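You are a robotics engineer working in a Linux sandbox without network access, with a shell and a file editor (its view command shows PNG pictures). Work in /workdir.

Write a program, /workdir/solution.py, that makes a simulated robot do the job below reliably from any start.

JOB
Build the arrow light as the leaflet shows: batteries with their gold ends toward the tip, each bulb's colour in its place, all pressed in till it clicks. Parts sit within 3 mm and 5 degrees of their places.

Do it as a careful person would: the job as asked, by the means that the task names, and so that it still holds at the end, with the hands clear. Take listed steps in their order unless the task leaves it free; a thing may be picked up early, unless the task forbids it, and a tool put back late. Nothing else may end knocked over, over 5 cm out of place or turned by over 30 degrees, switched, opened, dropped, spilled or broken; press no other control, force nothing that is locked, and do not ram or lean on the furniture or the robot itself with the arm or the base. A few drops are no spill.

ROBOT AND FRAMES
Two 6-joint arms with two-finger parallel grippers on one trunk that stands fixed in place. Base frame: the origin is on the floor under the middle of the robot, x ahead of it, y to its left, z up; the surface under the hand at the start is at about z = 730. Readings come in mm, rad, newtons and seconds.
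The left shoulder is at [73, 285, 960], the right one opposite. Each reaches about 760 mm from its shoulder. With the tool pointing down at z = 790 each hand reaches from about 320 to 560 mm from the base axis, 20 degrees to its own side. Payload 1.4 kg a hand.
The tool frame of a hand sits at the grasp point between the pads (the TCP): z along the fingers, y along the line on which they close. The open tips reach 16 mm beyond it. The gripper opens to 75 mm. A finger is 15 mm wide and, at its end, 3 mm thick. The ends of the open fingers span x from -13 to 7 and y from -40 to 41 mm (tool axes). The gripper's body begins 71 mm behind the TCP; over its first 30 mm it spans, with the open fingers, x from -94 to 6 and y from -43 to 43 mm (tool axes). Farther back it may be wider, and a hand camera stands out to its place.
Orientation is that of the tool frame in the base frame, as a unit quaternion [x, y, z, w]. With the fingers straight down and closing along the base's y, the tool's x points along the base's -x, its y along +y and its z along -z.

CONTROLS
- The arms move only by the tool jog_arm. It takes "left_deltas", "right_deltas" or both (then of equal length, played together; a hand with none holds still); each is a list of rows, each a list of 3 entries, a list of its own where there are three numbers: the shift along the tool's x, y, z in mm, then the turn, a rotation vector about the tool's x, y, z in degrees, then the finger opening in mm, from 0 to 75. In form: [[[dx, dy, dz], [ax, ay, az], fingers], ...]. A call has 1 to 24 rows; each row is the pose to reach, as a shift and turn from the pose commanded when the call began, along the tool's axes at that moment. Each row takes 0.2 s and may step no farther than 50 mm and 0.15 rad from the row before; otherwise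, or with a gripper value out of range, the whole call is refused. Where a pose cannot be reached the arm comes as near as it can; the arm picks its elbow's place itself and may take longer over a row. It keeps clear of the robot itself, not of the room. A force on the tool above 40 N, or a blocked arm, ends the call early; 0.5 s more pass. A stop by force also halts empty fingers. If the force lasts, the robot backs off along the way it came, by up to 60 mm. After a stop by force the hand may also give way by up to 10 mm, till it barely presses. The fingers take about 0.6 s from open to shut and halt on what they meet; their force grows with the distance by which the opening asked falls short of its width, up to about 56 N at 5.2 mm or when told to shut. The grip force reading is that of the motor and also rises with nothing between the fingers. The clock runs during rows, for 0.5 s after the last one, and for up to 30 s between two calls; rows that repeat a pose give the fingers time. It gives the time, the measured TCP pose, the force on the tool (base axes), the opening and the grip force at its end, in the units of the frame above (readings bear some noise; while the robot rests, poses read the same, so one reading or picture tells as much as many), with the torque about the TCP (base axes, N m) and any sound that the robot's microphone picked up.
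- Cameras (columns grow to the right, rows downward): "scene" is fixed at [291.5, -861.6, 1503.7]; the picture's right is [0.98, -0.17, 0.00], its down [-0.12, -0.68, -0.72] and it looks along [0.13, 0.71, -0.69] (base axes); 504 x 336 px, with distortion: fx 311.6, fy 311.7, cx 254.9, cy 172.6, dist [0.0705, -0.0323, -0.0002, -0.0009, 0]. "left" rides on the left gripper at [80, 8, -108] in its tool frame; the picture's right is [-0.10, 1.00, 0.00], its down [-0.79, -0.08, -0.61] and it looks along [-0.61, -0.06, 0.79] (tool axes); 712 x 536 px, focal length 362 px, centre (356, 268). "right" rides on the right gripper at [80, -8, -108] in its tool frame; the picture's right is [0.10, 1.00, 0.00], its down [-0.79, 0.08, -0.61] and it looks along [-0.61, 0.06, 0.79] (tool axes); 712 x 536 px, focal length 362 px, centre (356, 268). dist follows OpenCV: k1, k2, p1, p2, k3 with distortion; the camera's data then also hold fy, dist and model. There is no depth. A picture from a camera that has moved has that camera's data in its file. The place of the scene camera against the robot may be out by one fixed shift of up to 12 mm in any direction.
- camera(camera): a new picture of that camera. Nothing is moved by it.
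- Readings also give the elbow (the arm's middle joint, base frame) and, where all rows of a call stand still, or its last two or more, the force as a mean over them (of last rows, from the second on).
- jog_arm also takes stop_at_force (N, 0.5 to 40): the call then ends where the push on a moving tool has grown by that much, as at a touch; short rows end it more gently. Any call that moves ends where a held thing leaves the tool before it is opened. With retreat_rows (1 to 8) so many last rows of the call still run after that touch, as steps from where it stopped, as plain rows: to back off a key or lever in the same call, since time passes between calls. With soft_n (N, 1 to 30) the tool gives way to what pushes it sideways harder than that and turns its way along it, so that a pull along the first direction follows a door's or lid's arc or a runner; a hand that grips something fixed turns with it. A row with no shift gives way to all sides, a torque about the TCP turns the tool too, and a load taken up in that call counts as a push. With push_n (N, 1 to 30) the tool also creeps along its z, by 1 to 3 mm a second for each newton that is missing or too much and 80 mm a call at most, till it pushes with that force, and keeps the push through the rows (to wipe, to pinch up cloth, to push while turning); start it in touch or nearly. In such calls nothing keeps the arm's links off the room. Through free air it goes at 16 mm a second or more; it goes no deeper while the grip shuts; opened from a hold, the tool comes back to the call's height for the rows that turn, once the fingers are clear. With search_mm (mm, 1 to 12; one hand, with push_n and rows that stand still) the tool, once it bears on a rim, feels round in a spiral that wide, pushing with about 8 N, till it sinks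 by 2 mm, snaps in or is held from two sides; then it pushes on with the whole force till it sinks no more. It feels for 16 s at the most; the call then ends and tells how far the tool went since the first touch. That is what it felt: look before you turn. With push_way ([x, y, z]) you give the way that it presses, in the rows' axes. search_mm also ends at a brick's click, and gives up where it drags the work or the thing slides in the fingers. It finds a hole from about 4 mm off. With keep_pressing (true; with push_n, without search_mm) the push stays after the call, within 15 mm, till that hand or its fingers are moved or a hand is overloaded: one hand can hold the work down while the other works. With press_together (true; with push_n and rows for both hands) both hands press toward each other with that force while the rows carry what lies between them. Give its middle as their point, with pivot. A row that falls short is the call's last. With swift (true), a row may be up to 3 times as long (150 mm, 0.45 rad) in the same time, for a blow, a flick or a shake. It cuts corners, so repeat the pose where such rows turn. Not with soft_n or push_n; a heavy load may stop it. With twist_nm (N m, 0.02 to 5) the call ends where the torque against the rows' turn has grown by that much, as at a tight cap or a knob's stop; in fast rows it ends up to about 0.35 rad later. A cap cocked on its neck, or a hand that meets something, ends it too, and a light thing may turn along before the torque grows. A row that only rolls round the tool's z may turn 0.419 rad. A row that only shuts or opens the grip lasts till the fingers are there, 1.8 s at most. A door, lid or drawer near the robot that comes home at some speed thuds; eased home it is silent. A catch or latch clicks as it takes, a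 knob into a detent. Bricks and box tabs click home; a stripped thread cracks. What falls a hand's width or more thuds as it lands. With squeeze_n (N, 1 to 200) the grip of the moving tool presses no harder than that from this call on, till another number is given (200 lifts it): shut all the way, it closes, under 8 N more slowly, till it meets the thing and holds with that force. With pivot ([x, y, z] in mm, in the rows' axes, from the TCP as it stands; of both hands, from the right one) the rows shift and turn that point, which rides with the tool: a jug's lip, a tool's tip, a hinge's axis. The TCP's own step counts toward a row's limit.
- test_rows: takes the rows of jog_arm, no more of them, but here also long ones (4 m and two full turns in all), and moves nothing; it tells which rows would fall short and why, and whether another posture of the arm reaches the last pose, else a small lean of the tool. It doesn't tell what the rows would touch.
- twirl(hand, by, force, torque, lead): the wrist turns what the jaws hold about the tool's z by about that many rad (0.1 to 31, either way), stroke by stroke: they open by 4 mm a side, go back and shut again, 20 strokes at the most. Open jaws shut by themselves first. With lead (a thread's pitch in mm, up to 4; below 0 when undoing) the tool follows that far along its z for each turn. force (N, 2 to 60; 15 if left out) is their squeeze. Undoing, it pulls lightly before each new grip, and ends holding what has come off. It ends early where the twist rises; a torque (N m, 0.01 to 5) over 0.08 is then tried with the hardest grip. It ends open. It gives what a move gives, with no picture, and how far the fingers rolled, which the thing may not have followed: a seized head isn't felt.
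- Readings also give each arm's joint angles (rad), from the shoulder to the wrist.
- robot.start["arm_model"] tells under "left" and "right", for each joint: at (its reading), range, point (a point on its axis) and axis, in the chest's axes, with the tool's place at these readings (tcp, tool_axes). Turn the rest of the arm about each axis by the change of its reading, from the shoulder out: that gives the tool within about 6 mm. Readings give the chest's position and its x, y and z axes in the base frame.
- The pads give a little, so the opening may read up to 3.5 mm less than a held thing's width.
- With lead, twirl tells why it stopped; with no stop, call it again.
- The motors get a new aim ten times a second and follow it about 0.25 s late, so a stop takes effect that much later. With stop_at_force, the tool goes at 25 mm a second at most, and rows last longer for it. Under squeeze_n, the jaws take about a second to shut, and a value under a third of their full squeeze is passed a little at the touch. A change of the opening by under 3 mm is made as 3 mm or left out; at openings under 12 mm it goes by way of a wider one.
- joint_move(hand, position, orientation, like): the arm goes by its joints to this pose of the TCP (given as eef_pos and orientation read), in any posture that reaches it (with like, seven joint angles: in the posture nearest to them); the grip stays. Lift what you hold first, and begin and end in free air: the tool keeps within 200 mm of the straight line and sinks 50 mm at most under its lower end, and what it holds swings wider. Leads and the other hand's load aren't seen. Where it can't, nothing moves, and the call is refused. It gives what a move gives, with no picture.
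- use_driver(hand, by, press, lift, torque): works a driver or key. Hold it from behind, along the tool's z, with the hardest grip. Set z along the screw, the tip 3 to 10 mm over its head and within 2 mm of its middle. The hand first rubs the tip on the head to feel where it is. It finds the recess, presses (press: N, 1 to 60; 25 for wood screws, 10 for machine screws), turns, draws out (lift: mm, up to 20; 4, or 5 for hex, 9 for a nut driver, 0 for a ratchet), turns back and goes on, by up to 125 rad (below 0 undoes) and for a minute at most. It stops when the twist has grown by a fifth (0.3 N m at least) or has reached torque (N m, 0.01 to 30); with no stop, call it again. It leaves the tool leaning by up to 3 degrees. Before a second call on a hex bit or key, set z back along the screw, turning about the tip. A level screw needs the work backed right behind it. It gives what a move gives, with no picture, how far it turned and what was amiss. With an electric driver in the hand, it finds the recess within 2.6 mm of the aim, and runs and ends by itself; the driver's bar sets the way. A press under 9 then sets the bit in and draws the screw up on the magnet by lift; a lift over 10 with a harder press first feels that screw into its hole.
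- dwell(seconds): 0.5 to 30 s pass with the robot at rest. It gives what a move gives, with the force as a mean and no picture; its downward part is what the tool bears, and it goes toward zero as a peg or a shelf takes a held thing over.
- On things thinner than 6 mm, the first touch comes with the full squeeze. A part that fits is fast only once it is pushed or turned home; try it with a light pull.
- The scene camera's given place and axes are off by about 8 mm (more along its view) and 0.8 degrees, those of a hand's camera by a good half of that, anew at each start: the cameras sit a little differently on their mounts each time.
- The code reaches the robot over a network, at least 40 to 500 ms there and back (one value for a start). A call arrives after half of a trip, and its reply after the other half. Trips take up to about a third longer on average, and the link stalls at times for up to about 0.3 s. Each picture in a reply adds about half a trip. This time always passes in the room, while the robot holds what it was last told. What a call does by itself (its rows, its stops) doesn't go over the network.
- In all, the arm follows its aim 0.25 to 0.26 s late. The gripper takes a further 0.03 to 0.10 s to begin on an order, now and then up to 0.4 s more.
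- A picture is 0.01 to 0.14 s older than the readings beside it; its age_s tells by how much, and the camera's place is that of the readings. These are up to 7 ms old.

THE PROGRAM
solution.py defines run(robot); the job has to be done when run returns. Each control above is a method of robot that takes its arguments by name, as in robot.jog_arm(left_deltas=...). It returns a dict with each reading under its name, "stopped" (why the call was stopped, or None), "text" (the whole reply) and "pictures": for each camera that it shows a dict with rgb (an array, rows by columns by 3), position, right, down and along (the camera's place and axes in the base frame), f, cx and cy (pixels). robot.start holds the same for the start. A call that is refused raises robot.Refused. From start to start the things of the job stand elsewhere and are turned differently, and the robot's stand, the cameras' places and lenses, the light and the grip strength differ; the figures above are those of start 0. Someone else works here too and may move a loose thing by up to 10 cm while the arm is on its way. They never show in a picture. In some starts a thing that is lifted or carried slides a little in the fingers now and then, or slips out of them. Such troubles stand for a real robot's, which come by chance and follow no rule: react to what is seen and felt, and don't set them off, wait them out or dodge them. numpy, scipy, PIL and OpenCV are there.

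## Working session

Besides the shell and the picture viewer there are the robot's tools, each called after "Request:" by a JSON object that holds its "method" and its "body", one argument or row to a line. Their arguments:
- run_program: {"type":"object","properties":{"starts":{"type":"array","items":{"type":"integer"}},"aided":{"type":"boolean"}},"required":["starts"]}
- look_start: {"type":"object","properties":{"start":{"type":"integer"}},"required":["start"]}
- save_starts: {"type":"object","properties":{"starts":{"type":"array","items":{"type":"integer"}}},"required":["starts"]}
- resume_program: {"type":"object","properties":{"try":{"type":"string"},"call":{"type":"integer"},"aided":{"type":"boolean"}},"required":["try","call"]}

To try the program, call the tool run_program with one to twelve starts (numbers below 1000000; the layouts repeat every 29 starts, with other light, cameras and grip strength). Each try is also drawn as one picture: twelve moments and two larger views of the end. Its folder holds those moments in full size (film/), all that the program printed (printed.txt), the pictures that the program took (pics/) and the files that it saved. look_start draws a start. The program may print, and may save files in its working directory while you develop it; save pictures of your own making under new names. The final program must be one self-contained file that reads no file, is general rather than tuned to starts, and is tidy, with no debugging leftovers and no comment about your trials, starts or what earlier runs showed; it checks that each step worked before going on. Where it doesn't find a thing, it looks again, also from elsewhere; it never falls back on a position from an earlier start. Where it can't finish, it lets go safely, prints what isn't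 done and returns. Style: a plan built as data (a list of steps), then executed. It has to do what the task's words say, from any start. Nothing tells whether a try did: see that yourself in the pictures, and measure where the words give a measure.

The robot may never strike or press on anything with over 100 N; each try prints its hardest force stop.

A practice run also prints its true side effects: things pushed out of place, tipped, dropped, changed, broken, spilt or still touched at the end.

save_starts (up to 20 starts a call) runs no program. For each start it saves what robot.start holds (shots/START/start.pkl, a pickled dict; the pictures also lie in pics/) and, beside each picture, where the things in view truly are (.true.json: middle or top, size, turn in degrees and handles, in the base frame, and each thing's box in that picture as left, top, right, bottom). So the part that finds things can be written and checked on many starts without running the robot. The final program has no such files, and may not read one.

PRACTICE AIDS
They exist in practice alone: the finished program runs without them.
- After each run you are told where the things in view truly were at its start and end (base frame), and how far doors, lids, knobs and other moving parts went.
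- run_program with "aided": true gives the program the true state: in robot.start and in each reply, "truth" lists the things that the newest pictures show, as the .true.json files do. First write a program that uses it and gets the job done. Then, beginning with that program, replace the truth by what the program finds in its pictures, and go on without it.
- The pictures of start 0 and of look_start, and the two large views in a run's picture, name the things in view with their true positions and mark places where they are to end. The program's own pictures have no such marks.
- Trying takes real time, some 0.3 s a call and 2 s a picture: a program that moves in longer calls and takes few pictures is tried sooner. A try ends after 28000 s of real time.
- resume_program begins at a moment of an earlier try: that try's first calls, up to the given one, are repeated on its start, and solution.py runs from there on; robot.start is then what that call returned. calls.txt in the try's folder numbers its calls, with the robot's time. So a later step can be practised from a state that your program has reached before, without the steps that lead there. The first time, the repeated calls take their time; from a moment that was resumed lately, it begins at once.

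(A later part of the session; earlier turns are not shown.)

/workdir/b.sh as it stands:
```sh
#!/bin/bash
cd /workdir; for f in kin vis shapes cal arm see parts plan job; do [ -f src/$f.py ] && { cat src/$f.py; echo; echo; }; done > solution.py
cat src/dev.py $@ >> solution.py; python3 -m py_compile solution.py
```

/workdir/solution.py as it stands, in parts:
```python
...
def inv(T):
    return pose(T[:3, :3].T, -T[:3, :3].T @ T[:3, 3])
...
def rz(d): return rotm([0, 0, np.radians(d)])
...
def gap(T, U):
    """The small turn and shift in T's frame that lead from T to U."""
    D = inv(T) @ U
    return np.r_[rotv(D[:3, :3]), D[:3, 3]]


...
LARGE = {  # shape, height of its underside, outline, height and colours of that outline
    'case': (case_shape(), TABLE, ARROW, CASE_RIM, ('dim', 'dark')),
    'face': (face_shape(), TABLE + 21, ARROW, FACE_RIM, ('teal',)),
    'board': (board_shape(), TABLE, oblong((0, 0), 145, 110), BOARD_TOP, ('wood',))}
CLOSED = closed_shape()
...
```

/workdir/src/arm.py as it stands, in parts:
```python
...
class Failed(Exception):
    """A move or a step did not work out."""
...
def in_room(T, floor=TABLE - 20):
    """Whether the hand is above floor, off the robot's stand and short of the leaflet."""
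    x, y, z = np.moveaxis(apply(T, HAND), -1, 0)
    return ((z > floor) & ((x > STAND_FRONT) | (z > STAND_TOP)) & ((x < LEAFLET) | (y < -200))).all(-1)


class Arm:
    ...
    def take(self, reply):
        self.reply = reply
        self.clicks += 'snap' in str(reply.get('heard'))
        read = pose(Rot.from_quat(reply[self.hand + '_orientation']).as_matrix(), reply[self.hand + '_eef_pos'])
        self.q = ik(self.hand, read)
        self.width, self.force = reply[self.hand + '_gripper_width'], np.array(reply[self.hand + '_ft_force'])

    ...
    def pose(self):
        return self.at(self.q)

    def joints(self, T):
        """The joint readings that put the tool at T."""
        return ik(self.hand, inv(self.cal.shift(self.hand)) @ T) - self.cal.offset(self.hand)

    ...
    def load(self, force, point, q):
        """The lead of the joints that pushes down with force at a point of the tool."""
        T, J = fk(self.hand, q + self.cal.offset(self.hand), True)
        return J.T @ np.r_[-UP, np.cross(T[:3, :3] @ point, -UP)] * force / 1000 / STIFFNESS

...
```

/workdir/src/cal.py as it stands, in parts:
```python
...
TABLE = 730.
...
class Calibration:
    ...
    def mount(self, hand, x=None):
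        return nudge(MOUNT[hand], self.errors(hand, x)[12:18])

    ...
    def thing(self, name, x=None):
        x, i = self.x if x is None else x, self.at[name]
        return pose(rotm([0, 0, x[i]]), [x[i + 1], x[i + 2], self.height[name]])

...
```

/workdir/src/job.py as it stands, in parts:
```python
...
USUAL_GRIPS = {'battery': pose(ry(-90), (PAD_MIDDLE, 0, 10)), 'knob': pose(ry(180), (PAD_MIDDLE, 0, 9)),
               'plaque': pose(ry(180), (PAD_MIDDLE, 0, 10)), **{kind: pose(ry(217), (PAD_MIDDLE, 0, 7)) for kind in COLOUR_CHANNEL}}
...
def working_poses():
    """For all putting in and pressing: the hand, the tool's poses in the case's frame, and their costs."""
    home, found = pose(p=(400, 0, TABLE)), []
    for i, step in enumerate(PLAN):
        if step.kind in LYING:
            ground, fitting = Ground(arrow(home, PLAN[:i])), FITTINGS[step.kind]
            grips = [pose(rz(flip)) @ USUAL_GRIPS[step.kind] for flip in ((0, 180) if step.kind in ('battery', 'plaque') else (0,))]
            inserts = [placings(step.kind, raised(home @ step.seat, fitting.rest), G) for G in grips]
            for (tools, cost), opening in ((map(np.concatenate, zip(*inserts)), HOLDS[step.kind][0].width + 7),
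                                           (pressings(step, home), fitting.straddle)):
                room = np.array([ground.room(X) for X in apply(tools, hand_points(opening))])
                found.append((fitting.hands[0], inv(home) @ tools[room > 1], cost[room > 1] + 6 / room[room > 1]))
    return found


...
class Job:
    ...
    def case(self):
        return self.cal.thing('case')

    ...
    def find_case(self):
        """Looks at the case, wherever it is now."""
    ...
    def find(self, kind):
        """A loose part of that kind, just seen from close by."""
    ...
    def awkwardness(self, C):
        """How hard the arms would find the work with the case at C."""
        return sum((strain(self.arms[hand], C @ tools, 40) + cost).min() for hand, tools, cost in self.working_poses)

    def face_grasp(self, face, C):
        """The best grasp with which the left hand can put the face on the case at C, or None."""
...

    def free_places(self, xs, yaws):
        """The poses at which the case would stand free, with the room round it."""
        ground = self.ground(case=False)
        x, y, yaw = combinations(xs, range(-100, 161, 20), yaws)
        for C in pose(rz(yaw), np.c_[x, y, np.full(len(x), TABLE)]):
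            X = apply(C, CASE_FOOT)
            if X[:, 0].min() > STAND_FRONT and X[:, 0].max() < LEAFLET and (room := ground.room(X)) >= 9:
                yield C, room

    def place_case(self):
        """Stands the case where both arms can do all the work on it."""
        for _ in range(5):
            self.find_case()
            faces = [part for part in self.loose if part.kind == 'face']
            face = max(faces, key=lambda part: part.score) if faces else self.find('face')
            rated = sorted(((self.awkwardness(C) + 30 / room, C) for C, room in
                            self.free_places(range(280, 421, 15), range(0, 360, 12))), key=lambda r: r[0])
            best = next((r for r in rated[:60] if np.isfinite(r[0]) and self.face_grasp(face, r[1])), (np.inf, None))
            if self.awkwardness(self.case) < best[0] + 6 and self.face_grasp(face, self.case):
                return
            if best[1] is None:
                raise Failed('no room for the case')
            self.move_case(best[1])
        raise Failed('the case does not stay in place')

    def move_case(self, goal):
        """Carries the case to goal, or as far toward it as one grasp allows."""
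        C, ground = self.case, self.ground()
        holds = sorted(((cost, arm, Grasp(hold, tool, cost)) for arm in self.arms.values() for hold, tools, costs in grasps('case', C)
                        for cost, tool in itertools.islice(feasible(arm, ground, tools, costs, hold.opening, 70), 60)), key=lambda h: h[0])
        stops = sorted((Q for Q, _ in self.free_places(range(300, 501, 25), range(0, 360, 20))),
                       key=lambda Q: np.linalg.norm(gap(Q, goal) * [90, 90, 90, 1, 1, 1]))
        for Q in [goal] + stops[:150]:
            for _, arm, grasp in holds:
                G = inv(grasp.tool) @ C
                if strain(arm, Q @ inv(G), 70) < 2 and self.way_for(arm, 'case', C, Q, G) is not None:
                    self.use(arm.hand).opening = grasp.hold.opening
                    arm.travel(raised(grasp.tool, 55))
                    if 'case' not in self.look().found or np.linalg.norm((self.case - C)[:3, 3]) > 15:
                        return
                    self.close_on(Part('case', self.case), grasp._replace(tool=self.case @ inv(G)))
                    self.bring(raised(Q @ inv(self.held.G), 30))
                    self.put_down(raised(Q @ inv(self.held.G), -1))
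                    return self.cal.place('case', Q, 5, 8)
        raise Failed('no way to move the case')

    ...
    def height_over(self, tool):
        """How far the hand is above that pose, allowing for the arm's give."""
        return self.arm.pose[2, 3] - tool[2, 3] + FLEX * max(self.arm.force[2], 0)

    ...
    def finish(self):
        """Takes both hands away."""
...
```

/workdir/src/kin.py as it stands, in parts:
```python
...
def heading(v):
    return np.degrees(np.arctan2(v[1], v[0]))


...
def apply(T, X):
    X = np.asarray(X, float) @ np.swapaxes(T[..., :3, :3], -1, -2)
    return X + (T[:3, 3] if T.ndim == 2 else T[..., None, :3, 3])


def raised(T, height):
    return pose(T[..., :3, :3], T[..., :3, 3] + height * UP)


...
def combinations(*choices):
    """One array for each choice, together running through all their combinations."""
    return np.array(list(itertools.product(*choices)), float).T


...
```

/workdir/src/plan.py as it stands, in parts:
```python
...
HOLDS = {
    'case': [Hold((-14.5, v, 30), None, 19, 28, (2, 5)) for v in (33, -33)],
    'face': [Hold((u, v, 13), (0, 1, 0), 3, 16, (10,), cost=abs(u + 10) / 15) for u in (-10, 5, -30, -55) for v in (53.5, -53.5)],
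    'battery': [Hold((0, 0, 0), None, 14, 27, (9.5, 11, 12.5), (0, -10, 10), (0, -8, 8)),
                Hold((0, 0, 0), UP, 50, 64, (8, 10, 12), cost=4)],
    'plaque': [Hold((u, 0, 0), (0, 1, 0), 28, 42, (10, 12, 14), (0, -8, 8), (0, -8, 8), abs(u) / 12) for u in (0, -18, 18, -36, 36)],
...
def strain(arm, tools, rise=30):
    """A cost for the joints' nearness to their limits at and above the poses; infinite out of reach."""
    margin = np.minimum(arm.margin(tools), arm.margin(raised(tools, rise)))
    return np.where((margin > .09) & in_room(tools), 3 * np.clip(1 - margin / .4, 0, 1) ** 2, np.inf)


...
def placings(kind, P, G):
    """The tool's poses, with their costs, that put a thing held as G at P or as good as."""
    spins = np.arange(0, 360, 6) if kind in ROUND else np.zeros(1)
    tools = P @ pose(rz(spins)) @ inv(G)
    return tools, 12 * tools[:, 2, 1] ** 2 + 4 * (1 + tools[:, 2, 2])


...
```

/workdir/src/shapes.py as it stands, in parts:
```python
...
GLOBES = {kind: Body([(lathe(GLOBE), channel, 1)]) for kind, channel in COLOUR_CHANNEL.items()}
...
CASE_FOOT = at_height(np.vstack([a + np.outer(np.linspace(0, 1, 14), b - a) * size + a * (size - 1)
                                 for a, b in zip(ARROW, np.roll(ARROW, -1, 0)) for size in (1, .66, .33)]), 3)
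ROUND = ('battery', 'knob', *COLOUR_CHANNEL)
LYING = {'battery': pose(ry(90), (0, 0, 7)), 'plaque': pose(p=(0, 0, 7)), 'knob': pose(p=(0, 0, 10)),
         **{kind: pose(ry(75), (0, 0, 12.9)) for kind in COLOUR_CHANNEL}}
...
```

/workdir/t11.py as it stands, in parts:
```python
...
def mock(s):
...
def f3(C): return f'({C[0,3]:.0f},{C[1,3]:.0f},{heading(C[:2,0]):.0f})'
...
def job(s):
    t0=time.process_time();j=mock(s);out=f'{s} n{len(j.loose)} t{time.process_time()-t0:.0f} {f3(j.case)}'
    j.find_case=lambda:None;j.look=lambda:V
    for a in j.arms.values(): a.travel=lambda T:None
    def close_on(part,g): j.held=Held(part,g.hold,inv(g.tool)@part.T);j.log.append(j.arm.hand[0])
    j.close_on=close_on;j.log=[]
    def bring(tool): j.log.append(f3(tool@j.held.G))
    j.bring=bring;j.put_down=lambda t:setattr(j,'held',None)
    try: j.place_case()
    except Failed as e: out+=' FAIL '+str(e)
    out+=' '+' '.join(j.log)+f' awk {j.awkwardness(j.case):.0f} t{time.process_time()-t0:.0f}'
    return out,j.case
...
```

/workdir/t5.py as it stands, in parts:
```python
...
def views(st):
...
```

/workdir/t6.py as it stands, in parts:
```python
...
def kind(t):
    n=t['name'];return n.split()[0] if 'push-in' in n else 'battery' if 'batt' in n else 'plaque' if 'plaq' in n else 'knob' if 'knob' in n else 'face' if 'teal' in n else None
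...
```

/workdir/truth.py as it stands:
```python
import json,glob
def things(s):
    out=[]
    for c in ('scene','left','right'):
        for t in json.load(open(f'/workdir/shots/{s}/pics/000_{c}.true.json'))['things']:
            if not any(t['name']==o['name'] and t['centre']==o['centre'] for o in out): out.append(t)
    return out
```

View /workdir/v/a.png

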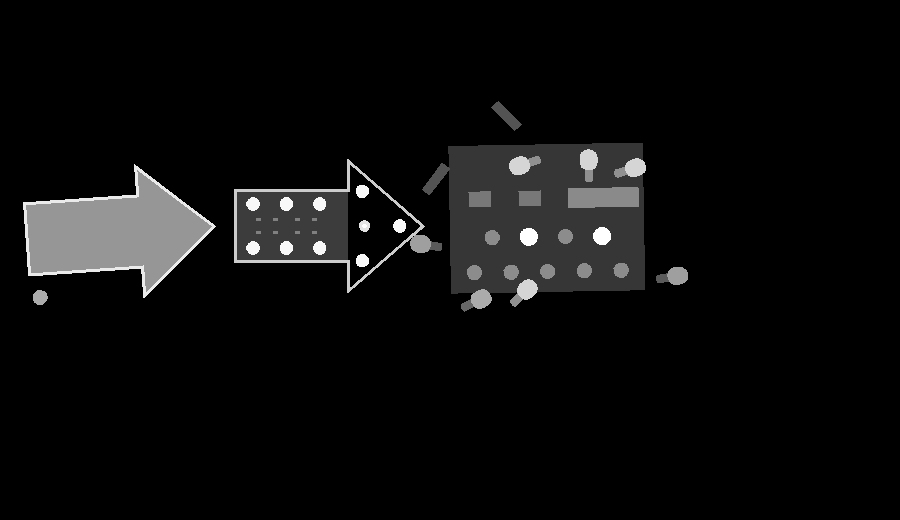

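```bash
cd /workdir && cat > t12.py <<'E'
exec(open('t11.py').read().split("if __name__")[0])
j=mock(7)
F=list(j.free_places(range(280, 481, 20), range(0, 360, 12)));print(len(F))
names=[f'{i}{s.kind[:3]}{w}' for i,s in enumerate(PLAN) if s.kind in LYING for w in 'IP']
print([(n,len(w[1])) for n,w in zip(names,j.working_poses)])
R=[]
for C,_ in F:
    c=np.array([(strain(j.arms[hand], C @ tools, 40) + cost).min() for hand, tools, cost in j.working_poses])
    R.append((np.isinf(c).sum(),c[np.isfinite(c)].sum(),f3(C),[n for n,x in zip(names,c) if np.isinf(x)]))
for r in sorted(R)[:25]: print(r)
E
OMP_NUM_THREADS=1 python3 t12.py
```

```text
529
[('1batI', 3), ('1batP', 8), ('2batI', 3), ('2batP', 8), ('4knoI', 60), ('4knoP', 96), ('5plaI', 2), ('5plaP', 96), ('6redI', 35), ('6redP', 96), ('7redI', 35), ('7redP', 96), ('8redI', 17), ('8redP', 96), ('9yelI', 34), ('9yelP', 96), ('10yelI', 31), ('10yelP', 96), ('11yelI', 60), ('11yelP', 96), ('12bluI', 35), ('12bluP', 96), ('13bluI', 35), ('13bluP', 96), ('14bluI', 11), ('14bluP', 96)]
(np.int64(2), np.float64(30.874130799735095), '(320,40,72)', ['1batI', '2batI'])
(np.int64(2), np.float64(31.196724885411914), '(300,-20,-108)', ['8redI', '8redP'])
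(np.int64(2), np.float64(31.446888397260665), '(320,60,72)', ['1batI', '2batI'])
(np.int64(2), np.float64(32.98374976139992), '(300,40,84)', ['1batI', '2batI'])
(np.int64(2), np.float64(33.19381206214381), '(300,20,84)', ['1batI', '2batI'])
(np.int64(2), np.float64(33.529086315406104), '(300,0,84)', ['1batI', '2batI'])
(np.int64(2), np.float64(33.695931102060285), '(300,60,84)', ['1batI', '2batI'])
(np.int64(2), np.float64(34.790455660485094), '(300,0,-120)', ['8redI', '8redP'])
(np.int64(2), np.float64(36.802326603982934), '(320,80,84)', ['1batI', '2batI'])
(np.int64(2), np.float64(36.92398242931751), '(300,80,84)', ['1batI', '2batI'])
(np.int64(2), np.float64(37.10733275768869), '(300,60,-84)', ['1batI', '5plaI'])
(np.int64(2), np.float64(38.53761627287728), '(300,40,96)', ['1batI', '2batI'])
(np.int64(2), np.float64(39.14794022963001), '(320,140,132)', ['8redP', '11yelP'])
(np.int64(2), np.float64(39.161958561696764), '(300,20,96)', ['1batI', '2batI'])
(np.int64(2), np.float64(40.00075557989707), '(320,140,120)', ['8redP', '11yelP'])
(np.int64(2), np.float64(40.33800686929984), '(300,-20,96)', ['2batI', '12bluI'])
(np.int64(2), np.float64(42.36571066595782), '(300,120,120)', ['14bluI', '14bluP'])
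(np.int64(2), np.float64(45.3444677424833), '(320,120,156)', ['11yelI', '11yelP'])
(np.int64(2), np.float64(46.96995365422267), '(320,160,132)', ['8redP', '11yelP'])
(np.int64(2), np.float64(48.24696331054433), '(320,160,120)', ['8redP', '11yelP'])
(np.int64(3), np.float64(26.234409959392764), '(320,20,-132)', ['1batI', '5plaI', '8redI'])
(np.int64(3), np.float64(28.383779994256447), '(340,60,60)', ['1batI', '2batI', '11yelP'])
(np.int64(3), np.float64(29.18125719163403), '(320,80,72)', ['1batI', '2batI', '11yelP'])
(np.int64(3), np.float64(29.729166568429076), '(340,60,48)', ['1batI', '2batI', '11yelP'])
(np.int64(3), np.float64(30.116257458997296), '(340,80,60)', ['1batI', '2batI', '11yelP'])
```

```bash
cd /workdir && cat > t12.py <<'E'
exec(open('t11.py').read().split("if __name__")[0])
j=mock(7)
for k in (0,2,6):
    hand,tools,cost=j.working_poses[k]
    print(k,[(T[:3,0].round(2),T[:3,3].round(1)) for T in tools],cost)
    for C in (pose(rz(72),[320,40,730]),pose(rz(-84),[300,60,730])):
        print(j.arms[hand].joints(C@tools),in_room(C@tools))
E
OMP_NUM_THREADS=1 python3 t12.py
```

```text
0 [(array([ 1., -0.,  0.]), array([-95.5,   0. ,  37. ])), (array([ 1., -0.,  0.]), array([-95.5,  -1. ,  36.9])), (array([ 1., -0.,  0.]), array([-95.5,   1. ,  36.9]))] [4.   4.15 4.15]
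[[0.76 0.45 2.22 0.47 1.57 2.65]
 [0.71 0.49 2.16 0.55 1.48 2.59]
 [0.82 0.42 2.27 0.4  1.67 2.7 ]] [ True  True  True]
[[ 1.15  1.48  0.24  1.42  1.57 -0.53]
 [ 1.18  1.48  0.24  1.37  1.66 -0.5 ]
 [ 1.12  1.49  0.24  1.47  1.48 -0.56]] [ True  True  True]
2 [(array([ 1., -0.,  0.]), array([-37.5,   0. ,  37. ])), (array([ 1., -0.,  0.]), array([-37.5,  -1. ,  36.9])), (array([ 1., -0.,  0.]), array([-37.5,   1. ,  36.9]))] [2.   2.15 2.15]
[[0.84 0.59 1.97 0.58 1.57 2.73]
 [0.79 0.63 1.91 0.65 1.48 2.68]
 [0.89 0.57 2.02 0.52 1.67 2.77]] [ True  True  True]
[[ 1.09  1.11  0.99  1.05  1.57 -0.59]
 [ 1.12  1.04  1.13  0.92  1.66 -0.56]
 [ 1.06  1.2   0.81  1.19  1.49 -0.62]] [ True  True  True]
6 [(array([-1.,  0.,  0.]), array([-66.5,   0. ,  56. ])), (array([ 1., -0., -0.]), array([-66.5,   0. ,  56. ]))] [4. 4.]
[[ 0.9   0.71  1.65  0.77  1.57 -0.36]
 [ 0.81  0.47  2.08  0.59  1.57  2.69]] [ True  True]
[[ 1.01  0.86  1.38  0.9   1.57  2.48]
 [ 1.12  1.25  0.62  1.27  1.57 -0.56]] [ True  True]
```

```bash
cd /workdir && python3 - <<'E'
p='src/job.py';s=open(p).read()
s=s.replace("""grips = [pose(rz(flip)) @ USUAL_GRIPS[step.kind] for flip in ((0, 180) if step.kind in ('battery', 'plaque') else (0,))]
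            inserts = [placings(step.kind, raised(home @ step.seat, fitting.rest), G) for G in grips]""","""G, flips = USUAL_GRIPS[step.kind], (0, 180) if step.kind in ('battery', 'plaque') else (0,)
            inserts = [placings(step.kind, raised(home @ step.seat, fitting.rest), pose(rz(flip) @ G[:3, :3], G[:3, 3])) for flip in flips]""")
s=s.replace("""                found.append((fitting.hands[0], inv(home) @ tools[room > 1], cost[room > 1] + 6 / room[room > 1]))""",
"""                cost = np.where(room < 0, np.inf, cost + 6 / np.maximum(room, 1))
                good = np.flatnonzero(cost < cost.min() + 3)
                good = good[::len(good) // 30 + 1]
                found.append((fitting.hands[0], inv(home) @ tools[good], cost[good] - cost.min()))""")
s=s.replace('''        """How hard the arms would find the work with the case at C."""
        return sum((strain(self.arms[hand], C @ tools, 40) + cost).min() for hand, tools, cost in self.working_poses)''',
'''        """How hard the arms would find the work with the case at each of the poses C."""
        total = np.zeros(len(C))
        for hand, tools, cost in self.working_poses:
            still = np.isfinite(total)
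            total[still] += (strain(self.arms[hand], C[still, None] @ tools, 40) + cost).min(1)
        return total''')
old=s[s.index("    def free_places"):s.index("    def move_case")]
s=s.replace(old,'''    def free_places(self, xs, yaws):
        """The poses at which the case would stand free, and the room round it at each."""
        x, y, yaw = combinations(xs, range(-100, 161, 20), yaws)
        ground, places = self.ground(case=False), pose(rz(yaw), np.c_[x, y, np.full(len(x), TABLE)])
        feet = apply(places, CASE_FOOT)
        room = np.array([ground.room(X) for X in feet])
        free = (feet[..., 0].min(1) > STAND_FRONT) & (feet[..., 0].max(1) < LEAFLET) & (room >= 9)
        return places[free], room[free]

    def place_case(self):
        """Stands the case where both arms can do all the work on it."""
        for _ in range(5):
            self.find_case()
            faces = [part for part in self.loose if part.kind == 'face']
            face = max(faces, key=lambda part: part.score) if faces else self.find('face')
            places, room = self.free_places(range(280, 421, 15), range(0, 360, 12))
            rating = self.awkwardness(places) + 30 / room
            best = next((i for i in np.argsort(rating)[:60] if np.isfinite(rating[i]) and self.face_grasp(face, places[i])), None)
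            if self.awkwardness(self.case[None])[0] < (np.inf if best is None else rating[best] + 4) and self.face_grasp(face, self.case):
                return
            if best is None:
                raise Failed('no room for the case')
            self.move_case(places[best])
        raise Failed('the case does not stay in place')

''')
s=s.replace("stops = sorted((Q for Q, _ in self.free_places(range(300, 501, 25), range(0, 360, 20))),\n                       key=lambda Q: np.linalg.norm(gap(Q, goal) * [90, 90, 90, 1, 1, 1]))",
"stops = sorted(self.free_places(range(300, 501, 25), range(0, 360, 20))[0], key=lambda Q: np.linalg.norm(apply(Q - goal, CASE_FOOT)))")
open(p,'w').write(s)
E
sed -i 's/j.awkwardness(j.case):.0f/j.awkwardness(j.case[None])[0]:.0f/' t11.py
cat > t12.py <<'E'
exec(open('t11.py').read().split("if __name__")[0])
import cProfile,pstats
j=mock(7);print([len(w[1]) for w in j.working_poses])
pr=cProfile.Profile();pr.enable()
for s in (7,5,21): print(job(s)[0])
pr.disable();pstats.Stats(pr).sort_stats('cumtime').print_stats(25)
E
OMP_NUM_THREADS=1 python3 t12.py | cut -c1-150
```

```text
[14, 6, 14, 6, 20, 24, 2, 24, 18, 24, 15, 24, 12, 24, 15, 24, 28, 24, 20, 24, 18, 24, 15, 24, 7, 24]
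7 n14 t0 (500,180,-90) l (300,-40,100) l (310,20,84) awk 7 t2
5 n14 t0 (445,3,171) r (400,-20,108) awk 1 t3
21 n14 t0 (482,10,-173) r (400,-60,108) awk 0 t3
         1639596 function calls (1639484 primitive calls) in 7.466 seconds

   Ordered by: cumulative time
   List reduced from 252 to 25 due to restriction <25>

   ncalls  tottime  percall  cumtime  percall filename:lineno(function)
        3    0.000    0.000    7.467    2.489 <string>:23(job)
        3    0.013    0.004    6.093    2.031 <string>:1802(place_case)
     1414    0.022    0.000    3.212    0.002 <string>:1395(strain)
       17    0.097    0.006    3.075    0.181 <string>:1775(awkwardness)
     2945    0.082    0.000    2.576    0.001 <string>:746(margin)
     3012    0.210    0.000    2.294    0.001 <string>:742(joints)
     3024    1.049    0.000    2.021    0.001 <string>:124(ik)
    47785    0.256    0.000    1.989    0.000 <string>:1348(room)
       11    0.014    0.001    1.946    0.177 <string>:1793(free_places)
       68    0.019    0.000    1.613    0.024 <string>:1334(__init__)
      476    1.391    0.003    1.391    0.003 {dilate}
        3    0.001    0.000    1.351    0.450 <string>:7(mock)
        3    0.003    0.001    1.344    0.448 <string>:1543(__init__)
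        3    0.010    0.003    1.336    0.445 <string>:1520(working_poses)
    47785    0.789    0.000    1.299    0.000 <string>:1343(heights)
        4    0.003    0.001    1.049    0.262 <string>:1818(move_case)
     9930    0.714    0.000    0.747    0.000 <string>:29(about)
    11142    0.663    0.000    0.679    0.000 <string>:79(apply)
   105944    0.668    0.000    0.668    0.000 {method 'reduce' of 'numpy.ufunc' objects}
     1414    0.111    0.000    0.544    0.000 <string>:702(in_room)
       14    0.002    0.000    0.500    0.036 <string>:1783(face_grasp)
    49199    0.018    0.000    0.399    0.000 {method 'all' of 'numpy.ndarray' objects}
        7    0.000    0.000    0.394    0.056 {built-in method builtins.next}
```

```bash
cd /workdir && cat > src/dev.py <<'E'
import pickle, io, os, time, traceback
np.set_printoptions(precision=1, suppress=True, linewidth=200)
cv2.setNumThreads(1)
G_ = globals()
class Log:
    """Development wrapper that records every call."""
    def __init__(s, robot):
        s.r = robot; s.start = robot.start; s.Refused = robot.Refused; s.log = []; s.n = 0; s.truth = robot.start.get('truth'); s.clock = 0; s.views = []; s.f = open('trace.txt', 'w')
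    def say(s, *a):
        print(f'{s.n:4d} {s.clock:5.0f}', *a, file=s.f, flush=True)
    def __getattr__(s, n):
        if n.startswith('__'): raise AttributeError(n)
        def f(**k):
            s.n += 1
            try: r = getattr(s.r, n)(**k)
            except s.Refused as e:
                s.say('   # REFUSED', n, str(e)[:150]); raise
            s.log.append((s.n, n, k, {a: b for a, b in r.items() if a != 'pictures'})); s.last = r; s.clock = r.get('clock', s.clock)
            if n == 'camera': s.truth = r.get('truth')
            for line in r['text'].split('\n'):
                if (':' not in line[:45] and 'allow a turn' not in line and line != 'taken') or any(w in line for w in ('sound', 'click', 'heard', 'thud')): s.say('   #', line[:200])
            if r.get('stopped'): s.say('   # STOP', r['stopped'][:200])
            return r
        return f
    def save(s):
        pickle.dump((s.log, s.views), open('log.pkl', 'wb'))
def named():
    d = {k: v for k, v in G_.items() if isinstance(v, type) and v.__module__ == Job.__module__}
    d.update(UP=UP, CLOSED=CLOSED); d.update({f'P{i}': s for i, s in enumerate(PLAN)}); d.update({f'H{k}{i}': h for k in HOLDS for i, h in enumerate(HOLDS[k])})
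    d.update({'L' + k: v[0] for k, v in LARGE.items()})
    return d
def dump(job, robot, path):
    ids = {id(v): k for k, v in named().items()}; ids[id(robot)] = 'robot'
    class P(pickle.Pickler):
        def persistent_id(s, o): return ids.get(id(o))
    for a in job.arms.values(): a.reply = None
    P(open(path, 'wb')).dump((robot.n, job))
def restore(path, robot):
    d = named(); d['robot'] = robot
    class U(pickle.Unpickler):
        def persistent_load(s, k): return d[k]
    n, job = U(open(path, 'rb')).load()
    if robot is not None: robot.n = n
    job.working_poses = working_poses()
    return job
def f3(C): return f'({C[0,3]:.1f},{C[1,3]:.1f},{heading(C[:2,0]):.1f})'
def fp(p): return f'{p.kind} {p.place} ax{p.T[:3, 2 if p.kind in ROUND else 0].round(2).tolist()} flat={p.flat} s{p.score:.0f}'
def ft(T): return f'{T[:3,3]} lean{np.degrees(np.arcsin(-T[2,0])):.0f} roll{np.degrees(np.arcsin(T[2,1])):.0f} yaw{heading(-T[:2,0]):.0f}'
def fg(h): return f'{h.G[:3,3]} z{h.G[:3,2].round(2).tolist()} x{h.G[:3,0].round(2).tolist()}'
KEY = {'battery': 'battery', 'plaque': 'plaque', 'knob': 'knob', 'face': 'teal', 'case': 'light case', 'red': 'red push', 'yellow': 'yellow push', 'blue': 'blue push'}
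def terr(R, kind, T):
    X = apply(T, [0, 0, {'face': 9, 'case': 24}.get(kind, -9 * (kind in GLOBES))])
    c = [t for t in R.truth or [] if KEY[kind] in t['name']]
    if not c: return ''
    t = min(c, key=lambda t: np.linalg.norm(X - t['centre']))
    return f'err{X - t["centre"]}' + (f' dyaw{(heading(T[:2,0]) - t["yaw"] + 180) % 360 - 180:.1f}' if kind not in ROUND and 'yaw' in t else '')
def instrument(R):
    def wrap(cls, name, after=None, before=None):
        old = getattr(cls, name)
        def new(s, *a, **k):
            if before: R.say(name, before(s, *a, **k))
            r = old(s, *a, **k)
            if after: R.say(name, after(s, r, *a, **k))
            return r
        setattr(cls, name, new)
    def looked(s, v):
        R.views.append(dict(n=R.n, hand=v.hand, q=v.q, camera=v.camera, tool=v.tool, white=s.sight.white[v.hand], width=s.arm.width, mount=s.cal.mount(v.hand), found=set(v.found), truth=R.truth,
                            things={k: s.cal.thing(k) for k in s.cal.height}, held=s.held and (s.held.part.kind, s.held.G), closed=s.sight.closed))
        return f'{v.hand[0]} {sorted(v.found)} ' + (f3(s.case) + ' ' + terr(R, 'case', s.case) if 'case' in v.found else '')
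    wrap(Job, 'look', looked)
    wrap(Job, 'survey', lambda s, r: f'{ {k: f3(s.cal.thing(k)) for k in s.cal.height} }\n' + '\n'.join('        ' + fp(p) for p in s.loose))
    wrap(Job, 'inspect', lambda s, r, p: f'{fp(r)} {terr(R, r.kind, r.T)}' if r else f'NONE at {fp(p)}')
    wrap(Job, 'close_on', lambda s, r, p, g: f'width {s.arm.width:.1f} G {fg(s.held)}', lambda s, p, g: f'{s.arm.hand} {fp(p)} {terr(R, p.kind, p.T)} tool {ft(g.tool)} cost {g.cost:.1f} hold {g.hold.point} {g.hold.width}')
    wrap(Job, 'feel', lambda s, r, v: f'w{s.arm.width:.1f} {fg(s.held)} {terr(R, s.held.part.kind, v.tool @ s.held.G)}')
    wrap(Job, 'move_case', None, lambda s, g: f'{f3(s.case)} -> {f3(g)}')
    wrap(Job, 'set_aside', lambda s, r, *a: fp(s.loose[-1]), lambda s, *a: '')
    wrap(Job, 'lower', lambda s, r, st, t: f'{r} h{s.height_over(t):.1f} off{(s.arm.pose - t)[:2, 3]}', lambda s, st, t: ft(t))
    wrap(Job, 'height_over', lambda s, r, t: f'{r:.1f} F{s.arm.force}')
    wrap(Job, 'shows', lambda s, r, v, st: f'{r} {terr(R, st.kind, s.case @ st.seat)}')
    wrap(Job, 'press_home', lambda s, r, st, h: f'clicked {st in s.clicked}', lambda s, st, h: f'hard {h}')
    wrap(Job, 'recover', None, lambda s: f'held {bool(s.held)} width {s.arm.width:.1f}')
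    wrap(Job, 'drop_it', None, lambda s: '')
    wrap(Job, 'find_case', None, lambda s: '')
    wrap(Arm, 'push', None, lambda s, *a, **k: f'{a} {k}')
    old = Job.attempt
    def attempt(s, step):
        try: return old(s, step)
        except Failed as e:
            R.say('FAILED', e, [f'{f.name}:{f.lineno}' for f in traceback.extract_tb(e.__traceback__)][1:]); raise
    Job.attempt = attempt
def run(robot):
    R = Log(robot); instrument(R); cfg = {}
    if os.path.exists('/workdir/cfg.py'): exec(open('/workdir/cfg.py').read(), cfg)
    first, last = 0, cfg.get('last', 99)
    if cfg.get('resume') and robot.start['clock'] > 1:
        job = restore(cfg['resume'], R); first = int(cfg['resume'].split('/c')[-1].split('.')[0])
        for a in job.arms.values(): a.sure = False; a.take(robot.start)
    else: job = Job(R)
    try:
        for i, step in list(enumerate(PLAN))[first:last + 1]:
            dump(job, R, f'c{i}.pkl'); R.say(f'======== {i} {step.name} cpu {time.process_time():.0f}')
            ok = job.do(step); R.save()
            if not ok: print('GAVE UP', step.name); break
        else: dump(job, R, f'c{i + 1}.pkl')
        job.finish(); print('clicked', len(job.clicked), 'clock', R.clock, 'cpu', round(time.process_time()))
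    except Exception:
        R.say(traceback.format_exc()); print(traceback.format_exc()[-600:])
    finally: R.save()
E
echo "last=99" > cfg.py; ./b.sh; head -5 runs/025_start0/calls.txt; ls runs/025_start0/pics | head -5; df -h /workdir | tail -1; du -sh runs
```

```text
1 1.0 s joint_move
2 3.9 s jog_arm
3 5.1 s joint_move
4 8.8 s jog_arm
5 9.3 s camera
234_right.json
234_right.png
240_right.json
240_right.png
246_right.json
/dev/vda        252G  2.6G   79G   4% /
999M	runs
```

Request:
{"method": "run_program", "body": {
  "starts": [0,2,7,10],
  "aided": true
}}

```text
start 0: the program ran to its end; ended at 3006 s after 1582 calls; force stops 0; side effects: none; picture: runs/027_start0/film.png
truly, at the start (base frame, mm): arrow light case middle [418.0, -65.0, 754.0], turned -168.0 degrees; teal arrow face middle [526.0, 248.0, 760.0], turned -87.0 degrees; white party plaque middle [588.0, -533.0, 746.0], turned 26.0 degrees; black switch knob middle [432.0, 371.0, 749.0], turned -87.0 degrees; blue and gold battery middle [611.0, -339.0, 746.0], turned -54.0 degrees; blue and gold battery middle [383.0, -378.0, 742.0], turned -156.0 degrees; red push-in bulb middle [502.0, -550.0, 743.0], turned -61.0 degrees; yellow push-in bulb middle [435.0, -253.0, 752.0], turned -40.0 degrees; blue push-in bulb middle [371.0, -494.0, 741.0], turned 141.0 degrees; red push-in bulb middle [344.0, -481.0, 741.0], turned 77.0 degrees; yellow push-in bulb middle [379.0, -301.0, 741.0], turned -150.0 degrees; blue push-in bulb middle [604.0, -397.0, 750.0], turned -24.0 degrees; red push-in bulb middle [580.0, -155.0, 741.0], turned 61.0 degrees; yellow push-in bulb middle [503.0, -250.0, 750.0], turned 63.0 degrees; blue push-in bulb middle [513.0, -441.0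, 750.0], turned 43.0 degrees; arrow face board middle [526.0, 250.0, 740.0], turned -87.0 degrees
truly, at the end (base frame, mm): arrow light case middle [417.0, -66.0, 754.0], turned -168.0 degrees; teal arrow face middle [417.0, -66.0, 773.0], turned -168.0 degrees; white party plaque middle [275.0, -254.0, 744.0], turned 98.0 degrees; black switch knob middle [366.0, -77.0, 778.0], turned -130.0 degrees; red push-in bulb middle [502.0, -550.0, 743.0], turned -61.0 degrees; yellow push-in bulb middle [435.0, -254.0, 752.0], turned -40.0 degrees; blue push-in bulb middle [371.0, -494.0, 741.0], turned 141.0 degrees; red push-in bulb middle [344.0, -481.0, 741.0], turned 77.0 degrees; yellow push-in bulb middle [379.0, -301.0, 741.0], turned -150.0 degrees; blue push-in bulb middle [604.0, -397.0, 750.0], turned -24.0 degrees; red push-in bulb middle [580.0, -155.0, 741.0], turned 61.0 degrees; yellow push-in bulb middle [503.0, -249.0, 750.0], turned 71.0 degrees; blue push-in bulb middle [514.0, -441.0, 750.0], turned 43.0 degrees; yellow birthday t-shirt middle [300.0, 519.0, 758.0], its own corners (two of the hem, then the upper outer ends) [[237.0, 537.0, 732.0], [266.0, 450.0, 732.0], [296.0, 423.0, 731.0], [256.0, 601.0, 731.0]], the middle of its top edge [400.0, 498.0, 732.0], 20% lying open; bulb board middle [510.0, -395.0, 741.0], turned -90.0 degrees; arrow face board middle [526.0, 250.0, 740.0], turned -87.0 degrees
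battery at the tail: no way to take the battery
battery at the tail: the battery cannot go in as it is held
face: the face does not line up
face: the face does not line up
plaque: the plaque is not in the fingers
plaque: no plaque is to be seen
plaque: no plaque is to be seen
plaque: no plaque is to be seen
plaque: no plaque is to be seen
plaque: no plaque is to be seen
plaque: no plaque is to be seen
plaque: no plaque is to be seen
GAVE UP plaque
clicked 3 clock 3005.9 cpu 159

start 2: the program ran to its end; ended at 1697 s after 870 calls; force stops 0; side effects: none; picture: runs/027_start2/film.png
truly, at the start (base frame, mm): arrow light case middle [477.0, 39.0, 754.0], turned -86.0 degrees; teal arrow face middle [495.0, 372.0, 760.0], turned -83.0 degrees; white party plaque middle [540.0, -380.0, 746.0], turned -90.0 degrees; black switch knob middle [392.0, 488.0, 749.0], turned -83.0 degrees; blue and gold battery middle [569.0, -220.0, 746.0], turned 84.0 degrees; blue and gold battery middle [550.0, -157.0, 746.0], turned 3.0 degrees; red push-in bulb middle [496.0, -540.0, 741.0], turned -158.0 degrees; yellow push-in bulb middle [475.0, -140.0, 743.0], turned 59.0 degrees; blue push-in bulb middle [391.0, -143.0, 741.0], turned -18.0 degrees; red push-in bulb middle [638.0, -222.0, 744.0], turned -60.0 degrees; yellow push-in bulb middle [603.0, -324.0, 750.0], turned 130.0 degrees; blue push-in bulb middle [384.0, -262.0, 743.0], turned -128.0 degrees; red push-in bulb middle [457.0, -456.0, 741.0], turned -121.0 degrees; yellow push-in bulb middle [631.0, -112.0, 741.0], turned -73.0 degrees; blue push-in bulb middle [430.0, -350.0, 762.0], turned -90.0 degrees; bulb board middle [510.0, -295.0, 741.0], turned -90.0 degrees
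truly, at the end (base frame, mm): arrow light case middle [364.0, -3.0, 754.0], turned -24.0 degrees; teal arrow face middle [364.0, -3.0, 773.0], turned -24.0 degrees; white party plaque middle [305.0, 23.0, 775.0], turned -24.0 degrees; black switch knob middle [412.0, -25.0, 778.0], turned -148.0 degrees; red push-in bulb middle [247.0, 14.0, 781.0], turned 109.0 degrees; yellow push-in bulb middle [319.0, 54.0, 781.0], turned 122.0 degrees; blue push-in bulb middle [431.0, 24.0, 781.0], turned 124.0 degrees; red push-in bulb middle [388.0, -71.0, 781.0], turned 24.0 degrees; yellow push-in bulb middle [292.0, -6.0, 781.0], turned -120.0 degrees; blue push-in bulb middle [338.0, -27.0, 781.0], turned 135.0 degrees; red push-in bulb middle [365.0, 33.0, 781.0], turned 15.0 degrees; yellow push-in bulb middle [460.0, -47.0, 781.0], turned 14.0 degrees; blue push-in bulb middle [274.0, 75.0, 781.0], turned -72.0 degrees; yellow birthday t-shirt middle [300.0, 619.0, 758.0], its own corners (two of the hem, then the upper outer ends) [[237.0, 637.0, 732.0], [266.0, 550.0, 732.0], [296.0, 523.0, 731.0], [256.0, 701.0, 731.0]], the middle of its top edge [400.0, 598.0, 732.0], 20% lying open; arrow face board middle [495.0, 375.0, 740.0], turned -83.0 degrees; bulb board middle [510.0, -295.0, 741.0], turned -90.0 degrees
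red bulb at the tail: the fingers did not get down round the red
red bulb on the wing: the fingers did not get down round the red
yellow bulb right of the plaque: the fingers did not get down round the yellow
yellow bulb at the tip: the fingers did not get down round the yellow
clicked 13 clock 1697.2 cpu 53

start 7: the program ran to its end; ended at 1594 s after 1144 calls; force stops 0; side effects: none; picture: runs/027_start7/film.png
truly, at the start (base frame, mm): arrow light case middle [500.0, 180.0, 754.0], turned -90.0 degrees; teal arrow face middle [490.0, 493.0, 760.0], turned -86.0 degrees; white party plaque middle [543.0, -231.0, 746.0], turned -89.0 degrees; black switch knob middle [393.0, 614.0, 749.0], turned -86.0 degrees; blue and gold battery middle [665.0, -86.0, 737.0], turned 43.0 degrees; blue and gold battery middle [571.0, 20.0, 737.0], turned 177.0 degrees; red push-in bulb middle [424.0, -334.0, 741.0], turned -81.0 degrees; yellow push-in bulb middle [472.0, 35.0, 741.0], turned 71.0 degrees; blue push-in bulb middle [485.0, -229.0, 762.0], turned -89.0 degrees; red push-in bulb middle [484.0, -119.0, 762.0], turned -89.0 degrees; yellow push-in bulb middle [593.0, -113.0, 750.0], turned -155.0 degrees; blue push-in bulb middle [399.0, -111.0, 750.0], turned 118.0 degrees; red push-in bulb middle [591.0, -209.0, 750.0], turned -61.0 degrees; yellow push-in bulb middle [387.0, -40.0, 743.0], turned -129.0 degrees; blue push-in bulb middle [585.0, -271.0, 750.0], turned 151.0 degrees; bulb board middle [512.0, -146.0, 741.0], turned -89.0 degrees
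truly, at the end (base frame, mm): arrow light case middle [300.0, 38.0, 766.0], turned 115.0 degrees; teal arrow face middle [490.0, 493.0, 760.0], turned -86.0 degrees; white party plaque middle [527.0, -249.0, 746.0], turned -75.0 degrees; black switch knob middle [393.0, 614.0, 749.0], turned -86.0 degrees; blue and gold battery middle [665.0, -86.0, 737.0], turned 43.0 degrees; blue and gold battery middle [571.0, 20.0, 737.0], turned 177.0 degrees; red push-in bulb middle [412.0, -382.0, 741.0], turned 55.0 degrees; yellow push-in bulb middle [436.0, 13.0, 743.0], turned -88.0 degrees; blue push-in bulb middle [470.0, -262.0, 762.0], turned -75.0 degrees; blue push-in bulb middle [576.0, -276.0, 750.0], turned 152.0 degrees; arrow face board middle [489.0, 495.0, 740.0], turned -86.0 degrees; yellow birthday t-shirt middle [300.0, 769.0, 758.0], its own corners (two of the hem, then the upper outer ends) [[237.0, 787.0, 732.0], [266.0, 700.0, 732.0], [296.0, 673.0, 731.0], [256.0, 851.0, 731.0]], the middle of its top edge [400.0, 748.0, 732.0], 20% lying open; bulb board middle [476.0, -175.0, 741.0], turned -75.0 degrees
case: the case is not to be seen
case: the case is not to be seen
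case: the case is not to be seen
case: no room for the case
case: the case is not to be seen
case: no room for the case
case: no room for the case
case: no room for the case
GAVE UP case
clicked 0 clock 1594.3 cpu 204

start 10: the program ran to its end; ended at 203 s after 106 calls; force stops 0; side effects: none; picture: runs/027_start10/film.png
truly, at the start (base frame, mm): arrow light case middle [556.0, -63.0, 754.0], turned -91.0 degrees; teal arrow face middle [533.0, 246.0, 760.0], turned -90.0 degrees; white party plaque middle [652.0, -395.0, 746.0], turned -109.0 degrees; black switch knob middle [523.0, 419.0, 740.0], turned 88.0 degrees; blue and gold battery middle [563.0, -404.0, 746.0], turned -179.0 degrees; blue and gold battery middle [433.0, -493.0, 737.0], turned 72.0 degrees; red push-in bulb middle [565.0, -472.0, 750.0], turned -127.0 degrees; yellow push-in bulb middle [553.0, -526.0, 750.0], turned 176.0 degrees; blue push-in bulb middle [639.0, -501.0, 750.0], turned -110.0 degrees; red push-in bulb middle [532.0, -368.0, 762.0], turned -90.0 degrees; yellow push-in bulb middle [419.0, -248.0, 741.0], turned 179.0 degrees; blue push-in bulb middle [480.0, -340.0, 762.0], turned -90.0 degrees; red push-in bulb middle [515.0, -272.0, 750.0], turned 19.0 degrees; yellow push-in bulb middle [633.0, -577.0, 741.0], turned -62.0 degrees; blue push-in bulb middle [648.0, -250.0, 750.0], turned -10.0 degrees; bulb board middle [560.0, -395.0, 741.0], turned -90.0 degrees
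truly, at the end (base frame, mm): arrow light case middle [410.0, -26.0, 754.0], turned 125.0 degrees; teal arrow face middle [533.0, 246.0, 760.0], turned -90.0 degrees; white party plaque middle [652.0, -395.0, 746.0], turned -109.0 degrees; black switch knob middle [523.0, 419.0, 740.0], turned 88.0 degrees; blue and gold battery middle [563.0, -404.0, 746.0], turned -179.0 degrees; blue and gold battery middle [433.0, -493.0, 737.0], turned 72.0 degrees; red push-in bulb middle [565.0, -472.0, 750.0], turned -127.0 degrees; yellow push-in bulb middle [553.0, -526.0, 750.0], turned 176.0 degrees; blue push-in bulb middle [639.0, -501.0, 750.0], turned -110.0 degrees; red push-in bulb middle [532.0, -368.0, 762.0], turned -90.0 degrees; yellow push-in bulb middle [419.0, -248.0, 741.0], turned 179.0 degrees; blue push-in bulb middle [480.0, -340.0, 762.0], turned -90.0 degrees; red push-in bulb middle [515.0, -272.0, 750.0], turned 19.0 degrees; yellow push-in bulb middle [633.0, -577.0, 741.0], turned -62.0 degrees; blue push-in bulb middle [648.0, -250.0, 750.0], turned -10.0 degrees; yellow birthday t-shirt middle [350.0, 519.0, 758.0], its own corners (two of the hem, then the upper outer ends) [[287.0, 537.0, 732.0], [316.0, 450.0, 732.0], [346.0, 423.0, 731.0], [306.0, 601.0, 731.0]], the middle of its top edge [450.0, 498.0, 732.0], 20% lying open
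battery at the tail: no way to take the battery
battery at the tail: no way to take the battery
battery at the tail: no way to take the battery
battery at the tail: no way to take the battery
battery at the tail: no way to take the battery
battery at the tail: no way to take the battery
battery at the tail: no way to take the battery
battery at the tail: no way to take the battery
GAVE UP battery at the tail
clicked 0 clock 202.6 cpu 24
```

```bash
cd /workdir && cut -c1-210 runs/027_start10/trace.txt | head -50; echo; cut -c1-210 runs/027_start7/trace.txt | grep -v '^        ' | head -40
```

```text
   0     0 ======== 0 case cpu 1
  40    69 survey {'face': '(532.7,247.2,-90.0)', 'case': '(557.2,-62.4,-91.1)', 'board': '(562.8,-394.9,-89.6)'}
        face [533.3 247.4 750.9] ax[0.0, -1.0, -0.0] flat=False s343
        plaque [ 653.8 -394.3  747.5] ax[-0.29, -0.96, -0.03] flat=False s93
        knob [521.5 420.3 740.1] ax[0.0, 0.0, 1.0] flat=True s31
        blue [ 485.1 -341.9  770.7] ax[-0.0, 0.0, 1.0] flat=True s25
        blue [ 644.9 -254.   751.4] ax[-0.77, -0.57, 0.3] flat=False s25
        yellow [ 422.9 -256.8  742.8] ax[0.33, -0.91, 0.26] flat=True s24
        battery [ 567.4 -404.7  745.6] ax[-1.0, -0.03, 0.0] flat=True s21
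        red [ 534.8 -368.4  771. ] ax[-0.0, 0.0, 1.0] flat=True s20
        blue [ 640.3 -493.9  751.4] ax[-0.45, 0.86, 0.26] flat=True s18
        red [ 514.3 -279.1  751.5] ax[-0.25, -0.93, 0.26] flat=True s18
        red [ 567.6 -464.   751.6] ax[-0.18, 0.95, 0.26] flat=True s15
        red [ 542.3 -376.1  751.7] ax[-0.65, 0.7, 0.28] flat=False s13
        battery [ 438.7 -495.6  737. ] ax[0.2, 0.98, -0.0] flat=True s10
        yellow [ 564.3 -521.1  751.8] ax[0.84, 0.47, 0.26] flat=True s8
  40    69 find_case 
  43    84 look r ['case'] (557.4,-62.3,-91.1) err[1.4 0.7 0. ] dyaw-0.1
  43    84 move_case (557.4,-62.3,-91.1) -> (415.0,-40.0,120.0)
  52   104 look l ['case'] (558.2,-63.1,-91.1) err[ 2.2 -0.1  0. ] dyaw-0.1
  52   104 close_on left case [558.2 -63.1 730. ] ax[-0.02, -1.0, -0.0] flat=False s0 err[ 2.2 -0.1  0. ] dyaw-0.1 tool [522.7 -47.9 760.4] lean36 roll0 yaw-0 cost 3.3 hold (-14.5, -33, 30) 19
  56   113 close_on width 18.8 G [ -8.3 -15.   49. ] z[-0.59, 0.0, -0.81] x[0.01, -1.0, -0.01]
  65   134 find_case 
  68   137 look l ['board', 'case'] (411.0,-27.7,124.9) err[ 1.  -1.7  0. ] dyaw-0.1
  68   137 ======== 1 battery at the tail cpu 17
  77   158 look r ['board'] 
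  77   158 inspect battery [ 567.  -404.5  745.4] ax[-1.0, -0.04, 0.0] flat=True s39 err[ 4.  -0.5 -0.6]
  77   158 FAILED no way to take the battery ['attempt:2076', 'fetch:1944', 'pick_up:1903']
  77   158 recover held False width 75.0
  80   164 look r ['board'] 
  80   164 inspect battery [ 438.  -494.5  736.1] ax[0.31, 0.95, 0.0] flat=True s28 err[ 5.  -1.5 -0.9]
  80   164 FAILED no way to take the battery ['attempt:2076', 'fetch:1944', 'pick_up:1903']
  80   164 recover held False width 75.0
  83   170 look r ['board'] 
  83   170 inspect battery [ 567.3 -404.5  745.5] ax[-1.0, -0.04, 0.0] flat=True s38 err[ 4.3 -0.5 -0.5]
  83   170 FAILED no way to take the battery ['attempt:2076', 'fetch:1944', 'pick_up:1903']
  83   170 recover held False width 75.0
  86   174 look r ['board'] 
  86   174 inspect battery [ 438.  -494.6  736.2] ax[0.31, 0.95, 0.0] flat=True s16 err[ 5.  -1.6 -0.8]
  86   174 FAILED no way to take the battery ['attempt:2076', 'fetch:1944', 'pick_up:1903']
  86   174 recover held False width 75.0
  89   179 look r ['board'] 
  89   179 inspect battery [ 566.8 -404.8  745.5] ax[-1.0, -0.03, 0.0] flat=True s38 err[ 3.8 -0.8 -0.5]
  89   179 FAILED no way to take the battery ['attempt:2076', 'fetch:1944', 'pick_up:1903']
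  89   179 recover held False width 75.0
  92   183 look r ['board'] 
  92   183 inspect battery [ 437.7 -494.6  736.3] ax[0.31, 0.95, 0.0] flat=True s18 err[ 4.7 -1.6 -0.7]
  92   183 FAILED no way to take the battery ['attempt:2076', 'fetch:1944', 'pick_up:1903']
  92   183 recover held False width 75.0
  95   187 look r ['board'] 

   0     0 ======== 0 case cpu 1
  40    66 survey {'face': '(489.4,493.6,-86.0)', 'case': '(501.2,181.4,-89.8)', 'board': '(513.8,-146.0,-88.9)'}
  40    66 find_case 
  44    86 look r ['case'] (501.0,181.6,-89.8) err[1.  1.6 0. ] dyaw0.2
  44    86 move_case (501.0,181.6,-89.8) -> (295.0,60.0,84.0)
  52   104 look l ['case'] (501.4,181.5,-89.8) err[1.4 1.5 0. ] dyaw0.2
  52   104 close_on left case [501.4 181.5 730. ] ax[0.0, -1.0, 0.0] flat=False s0 err[1.4 1.5 0. ] dyaw0.2 tool [466.6 194.9 762. ] lean0 roll0 yaw30 cost 4.0 hold (-14.5, -33, 30) 19
  56   112 close_on width 18.4 G [-23.3 -28.9  35.8] z[-0.0, -0.0, -1.0] x[0.5, -0.87, -0.0]
  65   136 find_case 
  68   138 look l [] 
  72   148 look l ['board'] 
  76   158 look l ['board'] 
  83   173 look r ['board'] 
  86   177 look r [] 
  89   180 look r [] 
  92   183 look r ['board'] 
  95   186 look r ['board'] 
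  98   190 look r ['board'] 
 101   192 look r ['board'] 
 104   196 look r [] 
 111   206 look l [] 
 114   210 look l ['board'] 
 117   213 look l [] 
 120   216 look l [] 
 123   219 look l [] 
 126   223 look l [] 
 129   227 look l [] 
 132   229 look l [] 
 139   239 look r ['board'] 
 142   243 look r ['board'] 
 145   246 look r [] 
 148   249 look r ['board'] 
 151   252 look r ['board'] 
 154   255 look r [] 
 157   258 look r [] 
 160   262 look r [] 
 167   272 look l [] 
 170   277 look l [] 
 173   280 look l [] 
 176   283 look l [] 
```

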